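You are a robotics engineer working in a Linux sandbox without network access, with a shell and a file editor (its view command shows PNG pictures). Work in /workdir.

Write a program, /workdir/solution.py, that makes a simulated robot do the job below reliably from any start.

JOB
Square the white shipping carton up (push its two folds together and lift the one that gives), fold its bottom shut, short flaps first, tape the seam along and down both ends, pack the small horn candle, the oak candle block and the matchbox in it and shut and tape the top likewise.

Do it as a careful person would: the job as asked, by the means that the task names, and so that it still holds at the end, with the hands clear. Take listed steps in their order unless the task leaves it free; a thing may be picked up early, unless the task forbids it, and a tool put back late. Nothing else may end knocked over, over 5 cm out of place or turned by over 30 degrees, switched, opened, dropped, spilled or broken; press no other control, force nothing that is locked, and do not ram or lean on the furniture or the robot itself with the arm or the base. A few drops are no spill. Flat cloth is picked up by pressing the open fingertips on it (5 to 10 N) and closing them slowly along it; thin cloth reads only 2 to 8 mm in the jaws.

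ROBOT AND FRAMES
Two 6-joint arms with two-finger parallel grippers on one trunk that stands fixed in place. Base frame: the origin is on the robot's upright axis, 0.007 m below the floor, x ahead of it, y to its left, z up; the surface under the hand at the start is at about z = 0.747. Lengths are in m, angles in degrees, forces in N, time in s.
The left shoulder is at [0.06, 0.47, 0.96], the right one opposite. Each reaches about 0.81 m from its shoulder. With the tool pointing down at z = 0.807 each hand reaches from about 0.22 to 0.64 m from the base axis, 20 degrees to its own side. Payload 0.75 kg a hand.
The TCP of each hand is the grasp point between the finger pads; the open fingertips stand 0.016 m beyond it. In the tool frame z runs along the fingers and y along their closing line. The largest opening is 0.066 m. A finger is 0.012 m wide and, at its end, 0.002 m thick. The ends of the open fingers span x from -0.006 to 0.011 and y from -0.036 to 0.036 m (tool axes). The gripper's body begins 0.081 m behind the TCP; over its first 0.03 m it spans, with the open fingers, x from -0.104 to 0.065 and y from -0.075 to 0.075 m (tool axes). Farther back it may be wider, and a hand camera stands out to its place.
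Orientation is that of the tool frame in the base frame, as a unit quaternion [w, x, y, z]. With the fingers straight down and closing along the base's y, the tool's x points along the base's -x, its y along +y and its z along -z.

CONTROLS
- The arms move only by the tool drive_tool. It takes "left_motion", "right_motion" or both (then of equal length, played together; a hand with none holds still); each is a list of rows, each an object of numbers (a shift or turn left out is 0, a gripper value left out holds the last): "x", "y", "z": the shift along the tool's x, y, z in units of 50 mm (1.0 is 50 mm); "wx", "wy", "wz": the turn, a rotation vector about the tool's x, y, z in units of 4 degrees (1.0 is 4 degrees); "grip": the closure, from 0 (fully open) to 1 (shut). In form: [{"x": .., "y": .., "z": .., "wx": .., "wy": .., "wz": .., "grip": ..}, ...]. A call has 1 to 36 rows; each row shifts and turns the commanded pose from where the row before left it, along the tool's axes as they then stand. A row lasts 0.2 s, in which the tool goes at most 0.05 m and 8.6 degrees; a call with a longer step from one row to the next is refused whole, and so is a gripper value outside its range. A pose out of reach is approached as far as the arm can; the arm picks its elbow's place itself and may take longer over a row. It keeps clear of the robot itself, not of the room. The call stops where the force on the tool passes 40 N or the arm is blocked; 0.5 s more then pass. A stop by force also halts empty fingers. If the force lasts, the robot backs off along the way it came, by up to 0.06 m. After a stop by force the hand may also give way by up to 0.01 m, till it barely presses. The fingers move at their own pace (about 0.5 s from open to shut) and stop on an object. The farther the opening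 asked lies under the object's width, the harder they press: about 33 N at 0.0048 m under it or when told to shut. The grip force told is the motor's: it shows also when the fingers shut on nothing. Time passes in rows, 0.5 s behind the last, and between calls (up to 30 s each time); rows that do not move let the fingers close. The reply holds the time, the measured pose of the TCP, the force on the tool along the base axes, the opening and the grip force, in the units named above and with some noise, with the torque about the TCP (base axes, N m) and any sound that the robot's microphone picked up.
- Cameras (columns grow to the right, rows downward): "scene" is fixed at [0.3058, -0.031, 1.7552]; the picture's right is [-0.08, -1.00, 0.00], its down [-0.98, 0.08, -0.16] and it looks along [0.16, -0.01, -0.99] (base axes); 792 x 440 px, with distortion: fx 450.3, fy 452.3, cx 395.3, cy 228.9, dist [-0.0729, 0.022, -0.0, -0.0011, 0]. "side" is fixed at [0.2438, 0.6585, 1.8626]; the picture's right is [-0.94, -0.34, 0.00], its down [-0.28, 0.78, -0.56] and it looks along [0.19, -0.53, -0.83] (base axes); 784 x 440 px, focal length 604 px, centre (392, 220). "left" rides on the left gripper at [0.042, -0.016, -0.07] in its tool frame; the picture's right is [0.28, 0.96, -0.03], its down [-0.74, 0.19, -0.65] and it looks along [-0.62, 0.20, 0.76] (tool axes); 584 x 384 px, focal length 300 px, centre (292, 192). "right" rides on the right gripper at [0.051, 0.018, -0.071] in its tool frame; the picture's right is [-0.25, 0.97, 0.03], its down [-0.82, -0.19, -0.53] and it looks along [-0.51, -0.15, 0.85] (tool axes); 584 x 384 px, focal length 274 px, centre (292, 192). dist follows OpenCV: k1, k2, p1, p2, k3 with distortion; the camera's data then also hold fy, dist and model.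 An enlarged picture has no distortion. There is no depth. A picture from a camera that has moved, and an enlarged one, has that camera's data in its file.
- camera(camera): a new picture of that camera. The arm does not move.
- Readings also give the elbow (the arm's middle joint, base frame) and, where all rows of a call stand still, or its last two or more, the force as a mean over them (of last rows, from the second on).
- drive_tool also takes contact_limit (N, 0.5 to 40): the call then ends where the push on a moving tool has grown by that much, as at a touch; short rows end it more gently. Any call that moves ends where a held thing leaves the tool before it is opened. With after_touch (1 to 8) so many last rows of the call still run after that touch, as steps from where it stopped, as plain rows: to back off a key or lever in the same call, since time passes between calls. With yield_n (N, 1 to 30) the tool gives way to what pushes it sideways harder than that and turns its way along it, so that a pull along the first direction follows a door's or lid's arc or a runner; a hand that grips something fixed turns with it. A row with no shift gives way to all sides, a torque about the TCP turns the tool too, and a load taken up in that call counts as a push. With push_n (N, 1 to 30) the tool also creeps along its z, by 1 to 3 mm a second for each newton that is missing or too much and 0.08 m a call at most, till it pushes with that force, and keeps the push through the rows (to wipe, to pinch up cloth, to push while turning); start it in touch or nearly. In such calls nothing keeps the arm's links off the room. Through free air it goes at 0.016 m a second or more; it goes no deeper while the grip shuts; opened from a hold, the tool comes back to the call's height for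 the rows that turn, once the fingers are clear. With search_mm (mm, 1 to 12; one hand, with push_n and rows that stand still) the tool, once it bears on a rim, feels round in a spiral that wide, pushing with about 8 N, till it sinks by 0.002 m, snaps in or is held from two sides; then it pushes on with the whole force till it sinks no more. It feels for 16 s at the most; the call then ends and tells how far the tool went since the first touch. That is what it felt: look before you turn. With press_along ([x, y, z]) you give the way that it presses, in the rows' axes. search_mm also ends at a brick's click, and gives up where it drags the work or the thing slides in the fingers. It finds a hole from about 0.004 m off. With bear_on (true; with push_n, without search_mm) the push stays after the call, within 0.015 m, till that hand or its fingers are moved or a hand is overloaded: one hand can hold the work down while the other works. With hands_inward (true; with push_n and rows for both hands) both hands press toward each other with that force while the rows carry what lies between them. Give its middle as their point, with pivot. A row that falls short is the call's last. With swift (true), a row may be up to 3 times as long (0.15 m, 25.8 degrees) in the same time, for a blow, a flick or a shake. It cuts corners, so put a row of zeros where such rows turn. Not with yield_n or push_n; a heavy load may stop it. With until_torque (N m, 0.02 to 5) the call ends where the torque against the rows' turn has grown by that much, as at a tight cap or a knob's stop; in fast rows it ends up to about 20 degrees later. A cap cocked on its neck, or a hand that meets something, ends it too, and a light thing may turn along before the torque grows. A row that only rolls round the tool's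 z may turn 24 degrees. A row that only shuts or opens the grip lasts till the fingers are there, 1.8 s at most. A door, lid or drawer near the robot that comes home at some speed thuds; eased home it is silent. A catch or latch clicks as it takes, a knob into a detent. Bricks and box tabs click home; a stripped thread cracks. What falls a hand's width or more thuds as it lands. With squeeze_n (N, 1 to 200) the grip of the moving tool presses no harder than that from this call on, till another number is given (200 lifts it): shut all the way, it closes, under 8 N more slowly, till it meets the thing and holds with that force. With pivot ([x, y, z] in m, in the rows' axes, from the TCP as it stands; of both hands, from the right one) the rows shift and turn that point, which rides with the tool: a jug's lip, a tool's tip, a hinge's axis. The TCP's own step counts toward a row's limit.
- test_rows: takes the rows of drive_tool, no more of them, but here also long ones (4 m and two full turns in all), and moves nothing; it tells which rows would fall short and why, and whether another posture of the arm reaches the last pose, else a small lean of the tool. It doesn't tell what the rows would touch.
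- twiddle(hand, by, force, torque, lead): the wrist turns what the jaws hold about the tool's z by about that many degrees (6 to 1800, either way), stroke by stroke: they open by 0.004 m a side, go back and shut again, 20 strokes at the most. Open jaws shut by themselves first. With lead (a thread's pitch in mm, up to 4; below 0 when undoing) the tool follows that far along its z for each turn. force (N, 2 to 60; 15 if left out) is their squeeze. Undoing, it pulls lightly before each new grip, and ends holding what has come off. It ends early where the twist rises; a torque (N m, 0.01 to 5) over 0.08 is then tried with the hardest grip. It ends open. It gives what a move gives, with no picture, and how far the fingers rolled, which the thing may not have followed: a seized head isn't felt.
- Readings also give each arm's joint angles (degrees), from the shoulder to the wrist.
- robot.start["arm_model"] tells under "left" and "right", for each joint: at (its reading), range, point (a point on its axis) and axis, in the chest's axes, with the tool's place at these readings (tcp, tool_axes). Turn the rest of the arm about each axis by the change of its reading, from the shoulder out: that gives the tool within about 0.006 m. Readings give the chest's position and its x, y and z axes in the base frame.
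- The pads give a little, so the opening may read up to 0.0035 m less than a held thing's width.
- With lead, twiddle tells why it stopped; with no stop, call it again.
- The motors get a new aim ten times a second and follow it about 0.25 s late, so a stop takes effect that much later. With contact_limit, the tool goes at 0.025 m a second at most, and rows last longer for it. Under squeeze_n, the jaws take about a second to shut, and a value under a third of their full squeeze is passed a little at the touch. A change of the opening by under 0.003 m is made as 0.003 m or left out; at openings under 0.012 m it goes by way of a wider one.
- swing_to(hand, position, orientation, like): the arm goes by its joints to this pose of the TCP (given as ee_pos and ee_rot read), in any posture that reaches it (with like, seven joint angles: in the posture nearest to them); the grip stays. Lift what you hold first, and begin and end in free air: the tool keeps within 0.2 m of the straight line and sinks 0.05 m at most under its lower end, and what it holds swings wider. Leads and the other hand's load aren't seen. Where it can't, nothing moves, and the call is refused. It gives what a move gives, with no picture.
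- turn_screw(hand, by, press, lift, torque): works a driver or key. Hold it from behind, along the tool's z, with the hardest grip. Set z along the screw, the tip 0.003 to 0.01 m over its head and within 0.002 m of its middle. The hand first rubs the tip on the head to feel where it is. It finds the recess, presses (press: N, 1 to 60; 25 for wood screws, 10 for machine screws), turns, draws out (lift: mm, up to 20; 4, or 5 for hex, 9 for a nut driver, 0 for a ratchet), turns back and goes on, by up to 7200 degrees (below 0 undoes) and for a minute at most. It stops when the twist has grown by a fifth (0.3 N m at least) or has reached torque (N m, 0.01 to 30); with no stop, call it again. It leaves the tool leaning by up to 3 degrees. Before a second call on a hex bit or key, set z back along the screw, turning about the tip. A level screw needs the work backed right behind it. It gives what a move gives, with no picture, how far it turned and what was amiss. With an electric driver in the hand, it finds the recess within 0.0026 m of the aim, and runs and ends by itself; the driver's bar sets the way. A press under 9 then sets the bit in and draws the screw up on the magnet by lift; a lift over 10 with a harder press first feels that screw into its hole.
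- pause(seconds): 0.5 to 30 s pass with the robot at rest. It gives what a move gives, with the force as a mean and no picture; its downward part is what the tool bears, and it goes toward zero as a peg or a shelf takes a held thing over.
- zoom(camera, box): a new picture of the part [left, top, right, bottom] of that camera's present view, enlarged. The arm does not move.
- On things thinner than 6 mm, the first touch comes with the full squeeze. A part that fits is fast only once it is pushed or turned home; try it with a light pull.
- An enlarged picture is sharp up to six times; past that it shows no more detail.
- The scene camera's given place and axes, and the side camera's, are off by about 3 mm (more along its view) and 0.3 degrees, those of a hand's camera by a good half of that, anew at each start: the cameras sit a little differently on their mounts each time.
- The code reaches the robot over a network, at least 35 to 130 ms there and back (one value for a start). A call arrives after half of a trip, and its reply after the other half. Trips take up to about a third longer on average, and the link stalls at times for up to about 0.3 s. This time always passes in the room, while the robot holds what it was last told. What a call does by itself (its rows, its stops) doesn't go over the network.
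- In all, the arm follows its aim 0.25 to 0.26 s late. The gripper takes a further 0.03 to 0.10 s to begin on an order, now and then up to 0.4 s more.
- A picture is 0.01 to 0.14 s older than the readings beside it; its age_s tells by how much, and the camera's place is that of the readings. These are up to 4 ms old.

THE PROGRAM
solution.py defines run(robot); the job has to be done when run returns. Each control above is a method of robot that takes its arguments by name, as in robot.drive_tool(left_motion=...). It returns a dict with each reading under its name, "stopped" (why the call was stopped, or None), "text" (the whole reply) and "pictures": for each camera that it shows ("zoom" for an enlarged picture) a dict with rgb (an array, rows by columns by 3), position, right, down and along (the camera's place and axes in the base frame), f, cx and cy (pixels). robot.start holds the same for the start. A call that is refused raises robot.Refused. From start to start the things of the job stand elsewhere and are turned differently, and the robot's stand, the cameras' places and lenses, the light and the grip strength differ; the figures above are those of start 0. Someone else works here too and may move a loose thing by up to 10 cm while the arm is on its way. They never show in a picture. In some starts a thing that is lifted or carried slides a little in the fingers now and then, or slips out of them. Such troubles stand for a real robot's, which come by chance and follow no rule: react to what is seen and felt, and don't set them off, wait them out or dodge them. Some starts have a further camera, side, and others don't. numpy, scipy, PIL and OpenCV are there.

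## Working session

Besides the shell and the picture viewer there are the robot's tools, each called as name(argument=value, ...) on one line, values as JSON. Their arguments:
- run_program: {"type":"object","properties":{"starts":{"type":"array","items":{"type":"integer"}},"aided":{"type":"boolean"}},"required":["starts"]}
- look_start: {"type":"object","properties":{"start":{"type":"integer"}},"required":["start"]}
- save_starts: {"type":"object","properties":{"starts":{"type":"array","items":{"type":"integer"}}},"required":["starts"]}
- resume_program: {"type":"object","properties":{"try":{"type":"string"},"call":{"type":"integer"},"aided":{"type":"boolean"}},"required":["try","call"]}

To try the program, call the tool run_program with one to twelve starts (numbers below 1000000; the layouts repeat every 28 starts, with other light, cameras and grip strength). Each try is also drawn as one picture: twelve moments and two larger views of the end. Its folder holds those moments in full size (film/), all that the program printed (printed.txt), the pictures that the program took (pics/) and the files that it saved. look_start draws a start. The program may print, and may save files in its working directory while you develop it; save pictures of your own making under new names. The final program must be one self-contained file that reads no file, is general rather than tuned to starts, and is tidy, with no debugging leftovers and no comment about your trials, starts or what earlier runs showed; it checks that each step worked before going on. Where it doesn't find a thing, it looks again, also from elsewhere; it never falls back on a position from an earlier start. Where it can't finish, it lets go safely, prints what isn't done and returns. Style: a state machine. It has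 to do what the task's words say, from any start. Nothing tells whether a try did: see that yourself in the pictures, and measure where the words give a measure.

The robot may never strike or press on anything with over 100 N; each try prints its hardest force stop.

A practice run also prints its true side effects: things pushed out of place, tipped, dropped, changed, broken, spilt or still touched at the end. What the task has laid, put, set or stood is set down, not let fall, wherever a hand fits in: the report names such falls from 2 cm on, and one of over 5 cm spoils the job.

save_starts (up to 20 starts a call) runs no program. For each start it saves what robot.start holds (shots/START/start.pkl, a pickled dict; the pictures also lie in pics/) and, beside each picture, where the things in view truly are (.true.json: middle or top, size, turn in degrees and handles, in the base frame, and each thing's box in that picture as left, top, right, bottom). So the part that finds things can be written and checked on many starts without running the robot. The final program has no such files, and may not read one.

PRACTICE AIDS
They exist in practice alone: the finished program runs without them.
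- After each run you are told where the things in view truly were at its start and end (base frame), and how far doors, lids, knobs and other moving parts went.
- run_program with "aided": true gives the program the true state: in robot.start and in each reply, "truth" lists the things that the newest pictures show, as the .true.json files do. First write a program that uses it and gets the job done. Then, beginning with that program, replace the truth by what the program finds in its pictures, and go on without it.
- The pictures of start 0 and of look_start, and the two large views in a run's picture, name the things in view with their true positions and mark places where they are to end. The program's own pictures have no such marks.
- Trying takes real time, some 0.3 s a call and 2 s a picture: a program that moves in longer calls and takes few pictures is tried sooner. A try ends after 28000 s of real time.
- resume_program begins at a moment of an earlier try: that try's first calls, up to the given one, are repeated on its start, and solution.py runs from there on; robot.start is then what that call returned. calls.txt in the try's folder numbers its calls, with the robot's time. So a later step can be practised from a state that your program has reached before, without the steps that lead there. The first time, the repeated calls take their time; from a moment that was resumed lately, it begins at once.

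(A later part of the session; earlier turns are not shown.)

View /workdir/v/a.jpg

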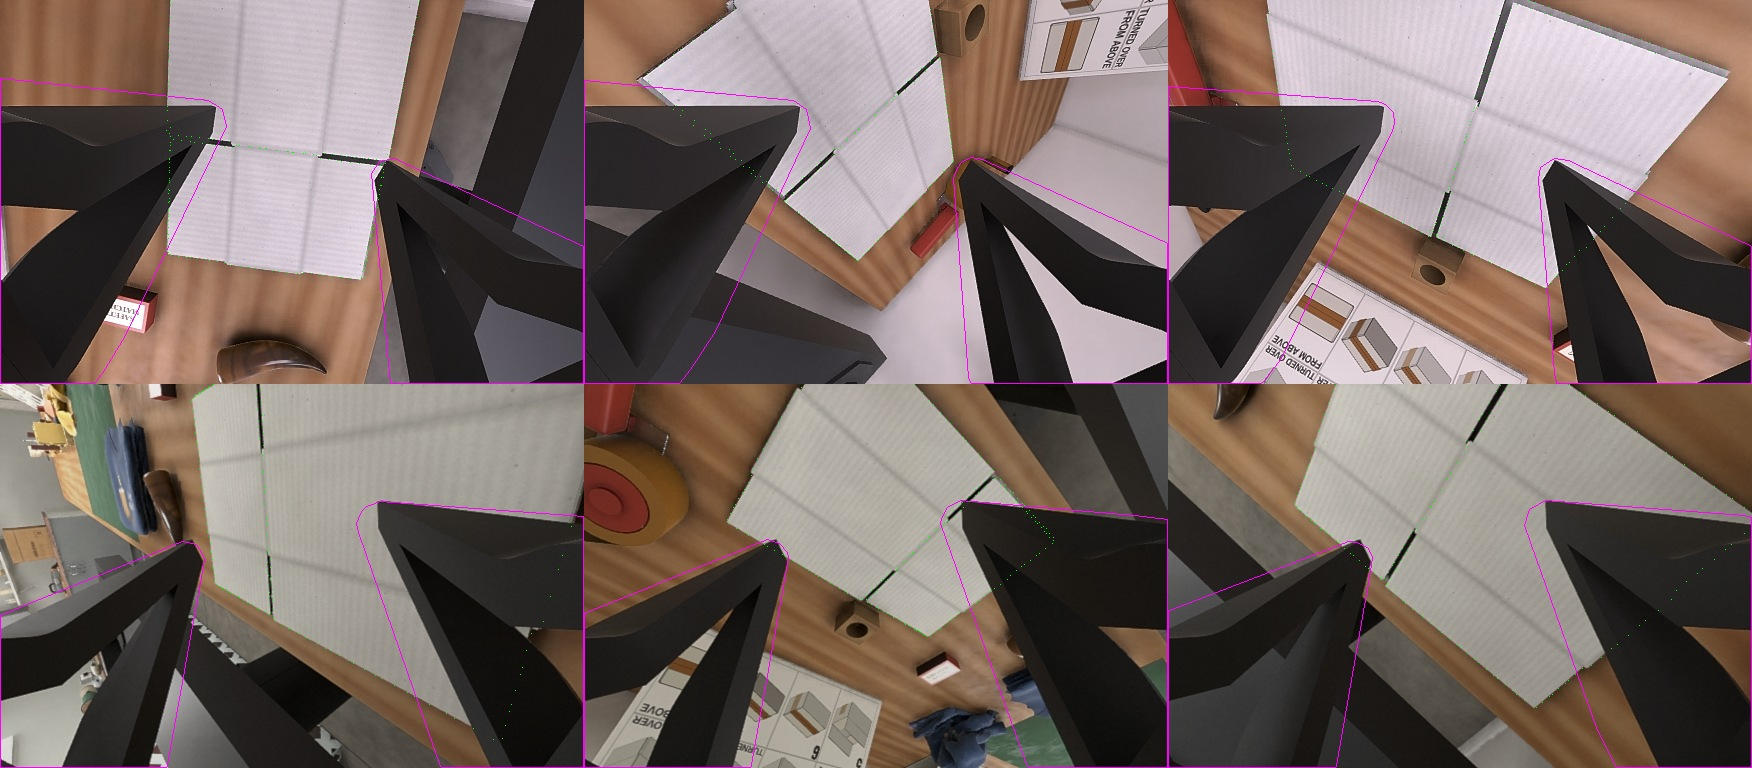

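```bash
cd /workdir && ls -la . src exp tools && wc -l src/*.py exp/*.py
```

```text
.:
total 88
drwxr-xr-x 11 agent agent  4096 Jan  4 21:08 .
drwxr-xr-x 22 root  root   4096 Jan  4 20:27 ..
drwxr-xr-x  2 agent agent  4096 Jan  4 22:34 __pycache__
drwxr-xr-x  2 agent agent  4096 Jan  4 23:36 exp
drwxr-xr-x  2 agent agent  4096 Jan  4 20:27 pics
drwxr-xr-x 45 agent agent  4096 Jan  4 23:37 runs
drwxr-xr-x 30 agent agent  4096 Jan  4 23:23 shots
-rw-r--r--  1 agent agent 32130 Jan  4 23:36 solution.py
drwxr-xr-x  2 agent agent  4096 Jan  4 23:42 src
drwxr-xr-x  3 agent agent  4096 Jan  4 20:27 start0
drwxr-xr-x  2 agent agent  4096 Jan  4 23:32 tools
drwxr-xr-x  2 agent agent  4096 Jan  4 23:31 v

exp:
total 152
drwxr-xr-x  2 agent agent 4096 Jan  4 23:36 .
drwxr-xr-x 11 agent agent 4096 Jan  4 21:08 ..
-rw-r--r--  1 agent agent 8909 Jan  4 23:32 dev.py
-rw-r--r--  1 agent agent 1242 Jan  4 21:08 e1.py
-rw-r--r--  1 agent agent 1328 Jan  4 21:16 e2.py
-rw-r--r--  1 agent agent 1172 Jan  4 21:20 e3.py
-rw-r--r--  1 agent agent 1322 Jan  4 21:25 e4.py
-rw-r--r--  1 agent agent  733 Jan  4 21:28 e5.py
-rw-r--r--  1 agent agent 1300 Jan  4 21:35 e6.py
-rw-r--r--  1 agent agent 1169 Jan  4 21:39 e7.py
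-rw-r--r--  1 agent agent 1006 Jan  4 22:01 f1.py
-rw-r--r--  1 agent agent 1904 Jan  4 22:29 f10.py
-rw-r--r--  1 agent agent  705 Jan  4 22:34 f11.py
-rw-r--r--  1 agent agent 1440 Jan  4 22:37 f12.py
-rw-r--r--  1 agent agent 1265 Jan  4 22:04 f2.py
-rw-r--r--  1 agent agent  828 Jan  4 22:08 f3.py
-rw-r--r--  1 agent agent 1471 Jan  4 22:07 f4.py
-rw-r--r--  1 agent agent 1346 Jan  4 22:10 f5.py
-rw-r--r--  1 agent agent 1009 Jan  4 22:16 f6.py
-rw-r--r--  1 agent agent 1222 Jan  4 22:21 f7.py
-rw-r--r--  1 agent agent 1012 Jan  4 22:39 f8.py
-rw-r--r--  1 agent agent  889 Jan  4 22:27 f9.py
-rw-r--r--  1 agent agent 1544 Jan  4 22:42 g1.py
-rw-r--r--  1 agent agent 3667 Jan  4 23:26 g10.py
-rw-r--r--  1 agent agent 4673 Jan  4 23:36 g11.py
-rw-r--r--  1 agent agent 1553 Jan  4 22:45 g2.py
-rw-r--r--  1 agent agent  643 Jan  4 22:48 g3.py
-rw-r--r--  1 agent agent 1791 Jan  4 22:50 g4.py
-rw-r--r--  1 agent agent 1885 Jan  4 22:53 g5.py
-rw-r--r--  1 agent agent 1876 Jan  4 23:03 g6.py
-rw-r--r--  1 agent agent 2133 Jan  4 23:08 g7.py
-rw-r--r--  1 agent agent 2234 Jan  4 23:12 g8.py
-rw-r--r--  1 agent agent 1680 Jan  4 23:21 g9.py
-rw-r--r--  1 agent agent 7748 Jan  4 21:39 lib.py

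src:
total 44
drwxr-xr-x  2 agent agent  4096 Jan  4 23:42 .
drwxr-xr-x 11 agent agent  4096 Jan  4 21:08 ..
-rw-r--r--  1 agent agent  1600 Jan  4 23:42 00_head.py
-rw-r--r--  1 agent agent 14288 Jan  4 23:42 10_motion.py
-rw-r--r--  1 agent agent  5721 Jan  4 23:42 20_carton.py
-rw-r--r--  1 agent agent  7912 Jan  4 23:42 30_vision.py

tools:
total 64
drwxr-xr-x  2 agent agent 4096 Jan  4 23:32 .
drwxr-xr-x 11 agent agent 4096 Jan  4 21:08 ..
-rw-r--r--  1 agent agent 3187 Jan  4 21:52 calfit.py
-rw-r--r--  1 agent agent 1667 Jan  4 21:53 calmodel.py
-rw-r--r--  1 agent agent 1276 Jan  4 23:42 env.py
-rw-r--r--  1 agent agent 1489 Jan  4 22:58 fric.py
-rw-r--r--  1 agent agent 1383 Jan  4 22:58 fric2.py
-rw-r--r--  1 agent agent  765 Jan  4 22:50 jerr.py
-rwxr-xr-x  1 agent agent  378 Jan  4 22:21 last.sh
-rw-r--r--  1 agent agent 1114 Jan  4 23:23 layouts.py
-rwxr-xr-x  1 agent agent   94 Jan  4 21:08 mk.sh
-rw-r--r--  1 agent agent  837 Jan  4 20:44 mont.py
-rw-r--r--  1 agent agent  577 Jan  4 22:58 plot.py
-rw-r--r--  1 agent agent 2175 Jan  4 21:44 rect.py
-rw-r--r--  1 agent agent  938 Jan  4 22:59 scan1.py
-rwxr-xr-x  1 agent agent  368 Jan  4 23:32 x.sh
   77 src/00_head.py
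  297 src/10_motion.py
  137 src/20_carton.py
  161 src/30_vision.py
  145 exp/dev.py
   26 exp/e1.py
   22 exp/e2.py
   19 exp/e3.py
   20 exp/e4.py
   14 exp/e5.py
   29 exp/e6.py
   23 exp/e7.py
   18 exp/f1.py
   23 exp/f10.py
    9 exp/f11.py
   21 exp/f12.py
   20 exp/f2.py
   15 exp/f3.py
   27 exp/f4.py
   20 exp/f5.py
   15 exp/f6.py
   21 exp/f7.py
   18 exp/f8.py
   16 exp/f9.py
   27 exp/g1.py
   39 exp/g10.py
   58 exp/g11.py
   19 exp/g2.py
    9 exp/g3.py
   21 exp/g4.py
   24 exp/g5.py
   22 exp/g6.py
   31 exp/g7.py
   39 exp/g8.py
   21 exp/g9.py
  142 exp/lib.py
 1645 total
```

```bash
cd /workdir && cat src/00_head.py src/10_motion.py
```

```text
"""Sets a shipping carton up, tapes its bottom, packs it and tapes its top."""
import itertools
from collections import namedtuple
from functools import cached_property

import cv2
import numpy as np
from scipy.spatial.transform import Rotation

X, Y, Z = np.eye(3)
ZERO = np.zeros(3)


class Trouble(Exception):
    """A step did not work."""


# ---------------------------------------------------------------- geometry

def vec(*values):
    return np.array(values, float)


def norm(v):
    return float(np.sqrt(np.dot(v, v)))


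def unit(v):
    return v / norm(v)


def cos(degrees):
    return np.cos(np.radians(degrees))


def sin(degrees):
    return np.sin(np.radians(degrees))


def cross(a, b):
    return vec(a[1] * b[2] - a[2] * b[1], a[2] * b[0] - a[0] * b[2], a[0] * b[1] - a[1] * b[0])


def heading(degrees):
    return vec(cos(degrees), sin(degrees), 0)


def bearing(v):
    return float(np.degrees(np.arctan2(v[1], v[0])))


def wrap(degrees, period=360):
    return (degrees + period / 2) % period - period / 2


def exp_rot(v):
    return cv2.Rodrigues(np.asarray(v, float))[0]


def log_rot(R):
    return Rotation.from_matrix(R).as_rotvec()


def turn(axis, degrees):
    return exp_rot(unit(axis) * np.radians(degrees))


def angle_between(R1, R2):
    return float(np.degrees(np.arccos(np.clip((np.sum(R1 * R2) - 1) / 2, -1, 1))))


def frame(z, x=None, y=None):
    """Axes with the given z, and x or y as near as can be to the given one."""
    z = unit(z)
    x = unit(cross(y, z)) if x is None else unit(x - z * (x @ z))
    return np.column_stack([x, cross(z, x), z])


# ---------------------------------------------------------------- the arms

UPPER_ARM, FOREARM, HAND_LENGTH, ELBOW_CRANK = 0.3059, 0.3, 0.1997, np.radians(11.25)
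TRUNK_LEAN = 0.5
JOINT_LIMITS = np.radians([[-170, 170], [-100, 67], [22, 174], [-170, 170], [-101, 122], [-171, 171]])
STIFFNESS = vec(82, 230, 280, 60, 120, 33)                     # N m per radian
SAG = np.radians([0, 0.15, 0.19, 0.8, 0.45, 1.0])              # per N m of the arm's weight
DEAD_BAND = np.radians([0.23, 0.03, 0.24, 0.12, 0.07, 0.26])   # what friction holds back
LOAD_BAND = np.radians([0, 0.092, 0.05, 0.04, 0.04, 0.1])      # and per N m on the joint
TIP = vec(0, 0, 0.016)
# How far the joints' zeros, the shoulder's place and lean and the hand camera's place may be off.
ARM_ERRORS = np.r_[np.radians([0.8, 0.8, 0.8, 3, 1.2, 2.5]), [0.003] * 3, np.radians([0.3, 0.3]), [0.002] * 3]
# Which of an arm's balls belong together.
FINGER_PARTS = [slice(14, 24), slice(24, 34)]
ARM_PARTS = [slice(0, 7), slice(7, 14), slice(34, 48), slice(48, 53), slice(53, 58)]

# A pose of the TCP, with the jaws' opening and the force to press with at the point `at`.
Way = namedtuple('Way', 'p R opening force at', defaults=(None, ZERO, TIP))


def placed(point, R, opening=None, force=ZERO, at=TIP):
    """The way point that brings the point `at` of the tool to `point`."""
    return Way(point - R @ at, R, opening, force, at)


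def rot_y(a):
    c, s = np.cos(a), np.sin(a)
    return np.array([[c, 0, s], [0, 1, 0], [-s, 0, c]])


def rot_z(a):
    c, s = np.cos(a), np.sin(a)
    return np.array([[c, -s, 0], [s, c, 0], [0, 0, 1]])


def hand_balls(opening):
    """Balls (x, y, z, radius in the tool frame) that fill the gripper."""
    finger = [(5, 1, 12, 5), (4, 4, 1, 8), (-4, 7, -14, 9), (8, 7, -14, 9), (-12, 10, -30, 11), (9, 10, -30, 11),
              (-19, 12, -45, 12), (15, 12, -45, 12), (-12, 14, -62, 12), (8, 14, -62, 12)]
    balls = [(x, side * (y + 500 * opening), z, r) for side in (-1, 1) for x, y, z, r in finger]
    balls += [(x, y, -85, 15) for x in (-12, 4) for y in (-63, -42, 42, 63)]
    balls += [(x, y, -85, 15) for x in (-22, 15) for y in (-20, 0, 20)]
    balls += [(x, y, z, 18) for x, z in ((-78, -118), (-97, -110)) for y in (-11, 11)]
    balls += [(-55, 0, -120, 15), (53, -16, -80, 14), (53, 16, -80, 14), (-10, 0, -115, 32), (0, 0, -155, 36),
              (0, 0, -200, 40)]
    return np.array(balls) / 1000


class Arm:
    """Kinematics of one arm, as its motors read it and as the cameras find it."""

    def __init__(self, name):
        self.name = name
        self.sign = -1 if name == 'left' else 1
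        self.shoulder = vec(0.06, -0.47 * self.sign, 0.96)
        self.error = np.zeros(len(ARM_ERRORS))
        self.bias = np.zeros(6)
        self.direction = np.zeros(6)
        self.load = None
        self.held = np.zeros((0, 4))
        self.read = self.q = self.command = self.way = None
        self.width = self.squeeze = 0.0
        self.force = self.torque = ZERO

    @property
    def error(self):
        return self._error

    @error.setter
    def error(self, values):
        self._error = values
        self.offsets, self.shift, lean, self.eye_error = np.split(values, [6, 9, 11])
        self.lean = exp_rot(np.r_[lean, 0]) @ turn(Y, TRUNK_LEAN)

    def chain(self, q):
        """TCP, tool axes, joint points and joint axes of the ideal arm."""
        s = self.sign
        base = rot_z(s * q[0])
        elbow = self.shoulder + base @ rot_y(q[1] + ELBOW_CRANK)[:, 2] * UPPER_ARM
        fore = base @ rot_y(q[1] + q[2])
        wrist = elbow + fore[:, 2] * FOREARM
        rolled = fore @ rot_z(s * q[3])
        R = rolled @ rot_y(q[4]) @ rot_z(s * q[5])
        points = np.array([self.shoulder, self.shoulder, elbow, wrist, wrist, wrist])
        axes = np.array([Z * s, base[:, 1], base[:, 1], fore[:, 2] * s, rolled[:, 1], R[:, 2] * s])
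        return wrist + R[:, 2] * HAND_LENGTH, R, points, axes

    def true_pose(self, q):
        p, R = self.chain(q + self.offsets)[:2]
        return self.shoulder + self.shift + self.lean @ (p - self.shoulder), self.lean @ R

    def pose(self):
        return self.true_pose(self.read)

    def point(self, at=TIP):
        p, R = self.pose()
        return p + R @ at

    def solve(self, p, R, near=None):
        """Joint readings for a true pose, or None where it is out of reach."""
        s = self.sign
        R = self.lean.T @ R
        w = self.lean.T @ (p - self.shoulder - self.shift) - R[:, 2] * HAND_LENGTH
        d = norm(w)
        if not 0.1 < d < UPPER_ARM + FOREARM:
            return None
        waist = np.arctan2(w[1], w[0])
        lift = (np.arctan2(np.hypot(w[0], w[1]), w[2]) - ELBOW_CRANK
                - np.arccos((UPPER_ARM ** 2 + d * d - FOREARM ** 2) / (2 * UPPER_ARM * d)))
        bend = np.pi + ELBOW_CRANK - np.arccos(
            (UPPER_ARM ** 2 + FOREARM ** 2 - d * d) / (2 * UPPER_ARM * FOREARM))
        M = (rot_z(waist) @ rot_y(lift + bend)).T @ R
        roll, spin = np.arctan2(M[1, 2], M[0, 2]), np.arctan2(M[2, 1], -M[2, 0])
        pitch = np.arccos(np.clip(M[2, 2], -1, 1))
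        both = [vec(s * waist, lift, bend, s * roll, pitch, s * spin),
                vec(s * waist, lift, bend, s * (roll - np.pi * np.sign(roll)), -pitch,
                    s * (spin - np.pi * np.sign(spin)))]
        if near is None:
            q = both[int(abs(roll) > np.radians(125))]
        else:
            q = min(both, key=lambda c: abs(c[3] - near[3]) + abs(c[4] - near[4]))
        q = q - self.offsets
        return q if np.all(q > JOINT_LIMITS[:, 0]) and np.all(q < JOINT_LIMITS[:, 1]) else None

    def balls(self, q, opening=None):
        """Balls that fill the arm, and last what it holds, in the base frame."""
        p, R, points, _ = self.chain(q + self.offsets)
        local = np.vstack([hand_balls(self.width if opening is None else opening), self.held])
        t = np.linspace(0.15, 1, 7)[:, None]
        links = np.vstack([points[0] * (1 - t) + points[2] * t, points[3] * (1 - t) + points[2] * t])
        centres = (np.vstack([links, p + local[:, :3] @ R.T]) - self.shoulder) @ self.lean.T
        return centres + self.shoulder + self.shift, np.r_[np.full(14, 0.04), local[:, 3]]

    def give(self, q, force, at):
        """How far the soft joints lag behind their command under weight and force."""
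        p, R, points, axes = self.chain(q)

        def torque(point, f):
            return np.sum(axes * np.cross(point - points, f), axis=1)

        elbow, wrist = points[2], points[3]
        weight = (torque(self.shoulder * 0.35 + elbow * 0.65, -7.85 * Z) * vec(1, 1, 0, 0, 0, 0)
                  + torque(elbow * 0.4 + wrist * 0.6, -6.87 * Z) * vec(1, 1, 1, 0, 0, 0)
                  + torque(wrist + R @ vec(-0.01, 0, 0.085), -7.85 * Z))
        outer = torque(p + R @ at, -force)
        if self.load is not None:
            outer += torque(p + R @ self.load[1], -Z * self.load[0])
        friction = (DEAD_BAND + LOAD_BAND * np.abs(weight + outer)) * self.direction
        return SAG * weight + outer / STIFFNESS - friction

    def aim(self, q, force, at):
        """The pose to command so that the joints come to rest at q."""
        self.direction = np.clip(self.direction + (q - self.q) / np.radians(0.12), -1, 1)
        self.q = q
        return self.chain(q - self.give(q, force, at) - self.bias)[:2]

    def take(self, reply):
        self.read = np.radians(np.delete(reply[self.name + '_joint angles'], 2))
        w, x, y, z = reply[self.name + '_ee_rot']
        self.read_pose = vec(*reply[self.name + '_ee_pos']), Rotation.from_quat([x, y, z, w]).as_matrix()
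        p, R, points, axes = self.chain(self.read)
        jacobian = np.cross(axes, p - points).T
        self.read = self.read + jacobian.T @ np.linalg.solve(
            jacobian @ jacobian.T + 0.01 * np.eye(3), self.read_pose[0] - p)
        self.width = reply[self.name + '_width']
        self.squeeze = reply[self.name + '_gripper_force']
        self.force = vec(*reply[self.name + '_ft_force'])
        self.torque = vec(*reply[self.name + '_ft_torque'])

    def stand(self):
        """Plan on from where the arm really is."""
        self.q = self.read
        self.way = Way(*self.pose())

    def shifted(self, step=ZERO, opening=None, force=ZERO):
        return Way(self.way.p + step, self.way.R, opening, force, self.way.at)


def blend(a, b, t):
    """The way point at the fraction t from a to b; b's point `at` goes straight."""
    R = a.R @ exp_rot(log_rot(a.R.T @ b.R) * t)
    point = (a.p + a.R @ b.at) * (1 - t) + (b.p + b.R @ b.at) * t
    return placed(point, R, b.opening, a.force * (1 - t) + b.force * t, b.at)


def closure(opening):
    return float(np.clip(1 - opening / 0.066, 0, 1))


class Body:
    """Turns way points into rows and plays them."""

    def __init__(self, robot):
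        self.robot = robot
        self.left, self.right = self.arms = Arm('left'), Arm('right')
        self.take(robot.start if 'left_ee_pos' in robot.start else robot.pause(seconds=0.5))
        for arm in self.arms:
            arm.stand()

    def take(self, reply):
        self.reply = reply
        if 'left_ee_pos' in reply:
            for arm in self.arms:
                arm.take(reply)
        return reply

    def anchor(self, arm):
        """Gives the arm a commanded pose that is known exactly."""
        arm.stand()
        p, R = arm.aim(arm.q, ZERO, TIP)
        x, y, z, w = Rotation.from_matrix(R).as_quat()
        self.take(self.robot.swing_to(
            hand=arm.name, position=p.tolist(), orientation=[float(v) for v in (w, x, y, z)],
            like=np.insert(np.degrees(arm.read), 2, 0).tolist()))
        arm.command = p, R

    def move(self, ways, speed=0.14, spin=30, rest=0, **options):
        """Takes the arms in `ways` through their way points, in step with each other."""
        ways = {arm: w if isinstance(w, list) else [w] for arm, w in ways.items()}
        steps = {arm: [(arm.q, arm.way)] for arm in ways}
        for i in range(max(map(len, ways.values()))):
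            legs = {arm: (steps[arm][-1][1], w[min(i, len(w) - 1)]) for arm, w in ways.items()}
            seconds = max(max(norm(b.p - a.p) / speed, norm(b.p - a.p + (b.R - a.R) @ b.at) / speed,
                              angle_between(a.R, b.R) / spin, norm(b.force - a.force) / 20)
                          for a, b in legs.values())
            count = max(1, int(np.ceil(seconds / 0.2 - 0.05)))
            for arm, (a, b) in legs.items():
                for k in range(count):
                    way = blend(a, b, (k + 1) / count)
                    q = arm.solve(way.p, way.R, steps[arm][-1][0])
                    if q is None or np.abs(q - steps[arm][-1][0]).max() > 1.6:
                        raise Trouble('the %s hand cannot reach %s' % (arm.name, np.round(way.p, 3)))
                    steps[arm].append((q, way))
        return self.play({arm: s[1:] + s[-1:] * rest for arm, s in steps.items()}, **options)

    def sweep(self, paths, opening=None):
        """Takes the arms in `paths` through lists of joint postures."""
        steps = {}
        for arm, path in paths.items():
            steps[arm], last = [], arm.true_pose(arm.q)
            for a, b in zip([arm.q] + path, path):
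                count = int(np.degrees(np.abs(b - a).max()) * 2) + 1
                for k in range(1, count + 1):
                    q = a + (b - a) * k / count
                    p, R = arm.true_pose(q)
                    before = steps[arm][-1][0] if steps[arm] else arm.q
                    if (k == count or norm(p - last[0]) > 0.03 or angle_between(R, last[1]) > 6.3
                            or np.abs(q - before).max() > np.radians(9)):
                        steps[arm].append((q, Way(p, R, opening)))
                        last = p, R
        count = max(map(len, steps.values()))
        return self.play({arm: s + s[-1:] * (count - len(s)) for arm, s in steps.items()})

    def play(self, steps, **options):
        """Plays (posture, way point) steps; False if the robot stopped on the way."""
        rows = {arm: [] for arm in steps}
        for i in range(len(next(iter(steps.values())))):
            aims = {arm: arm.aim(s[i][0], s[i][1].force, s[i][1].at) for arm, s in steps.items()}
            parts = 1 + int(max(max(norm(p - arm.command[0]) / 0.049, angle_between(R, arm.command[1]) / 8.5)
                                for arm, (p, R) in aims.items()))
            for arm, (p, R) in aims.items():
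                p0, R0 = arm.command
                spin = log_rot(R0.T @ R) / parts
                arm.command, arm.way = (p, R), steps[arm][i][1]
                for k in range(parts):
                    shift = (R0 @ exp_rot(spin * k)).T @ (p - p0) / parts
                    values = np.r_[shift / 0.05, np.degrees(spin) / 4].tolist()
                    row = dict(zip(('x', 'y', 'z', 'wx', 'wy', 'wz'), values))
                    if arm.way.opening is not None:
                        row['grip'] = closure(arm.way.opening)
                    rows[arm].append(row)
        total = len(next(iter(rows.values())))
        for first in range(0, total, 36):
            motions = {arm.name + '_motion': r[first:first + 36] for arm, r in rows.items()}
            reply = self.take(self.robot.drive_tool(**motions, **options))
            if reply['stopped'] or 'out of reach' in reply['text']:
                self.stopped = reply['stopped'] or 'out of reach'
                for arm in self.arms:
                    self.anchor(arm)
                return False
        return True

    def settle(self, *arms, within=0.0015):
        """Takes out what the free arms still lie off their way points."""
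        for _ in range(2):
            off = [arm for arm in arms if norm(arm.point(arm.way.at) - arm.way.p - arm.way.R @ arm.way.at) > within]
            if not off:
                return
            for arm in off:
                error = np.clip(arm.read - arm.q, -0.02, 0.02)
                arm.bias = np.clip(arm.bias + 0.8 * error, -0.02, 0.02)
            self.move({arm: arm.way for arm in off})

    def jaws(self, arm, opening, **options):
        return self.move({arm: arm.way._replace(opening=opening)}, rest=1, **options)
```

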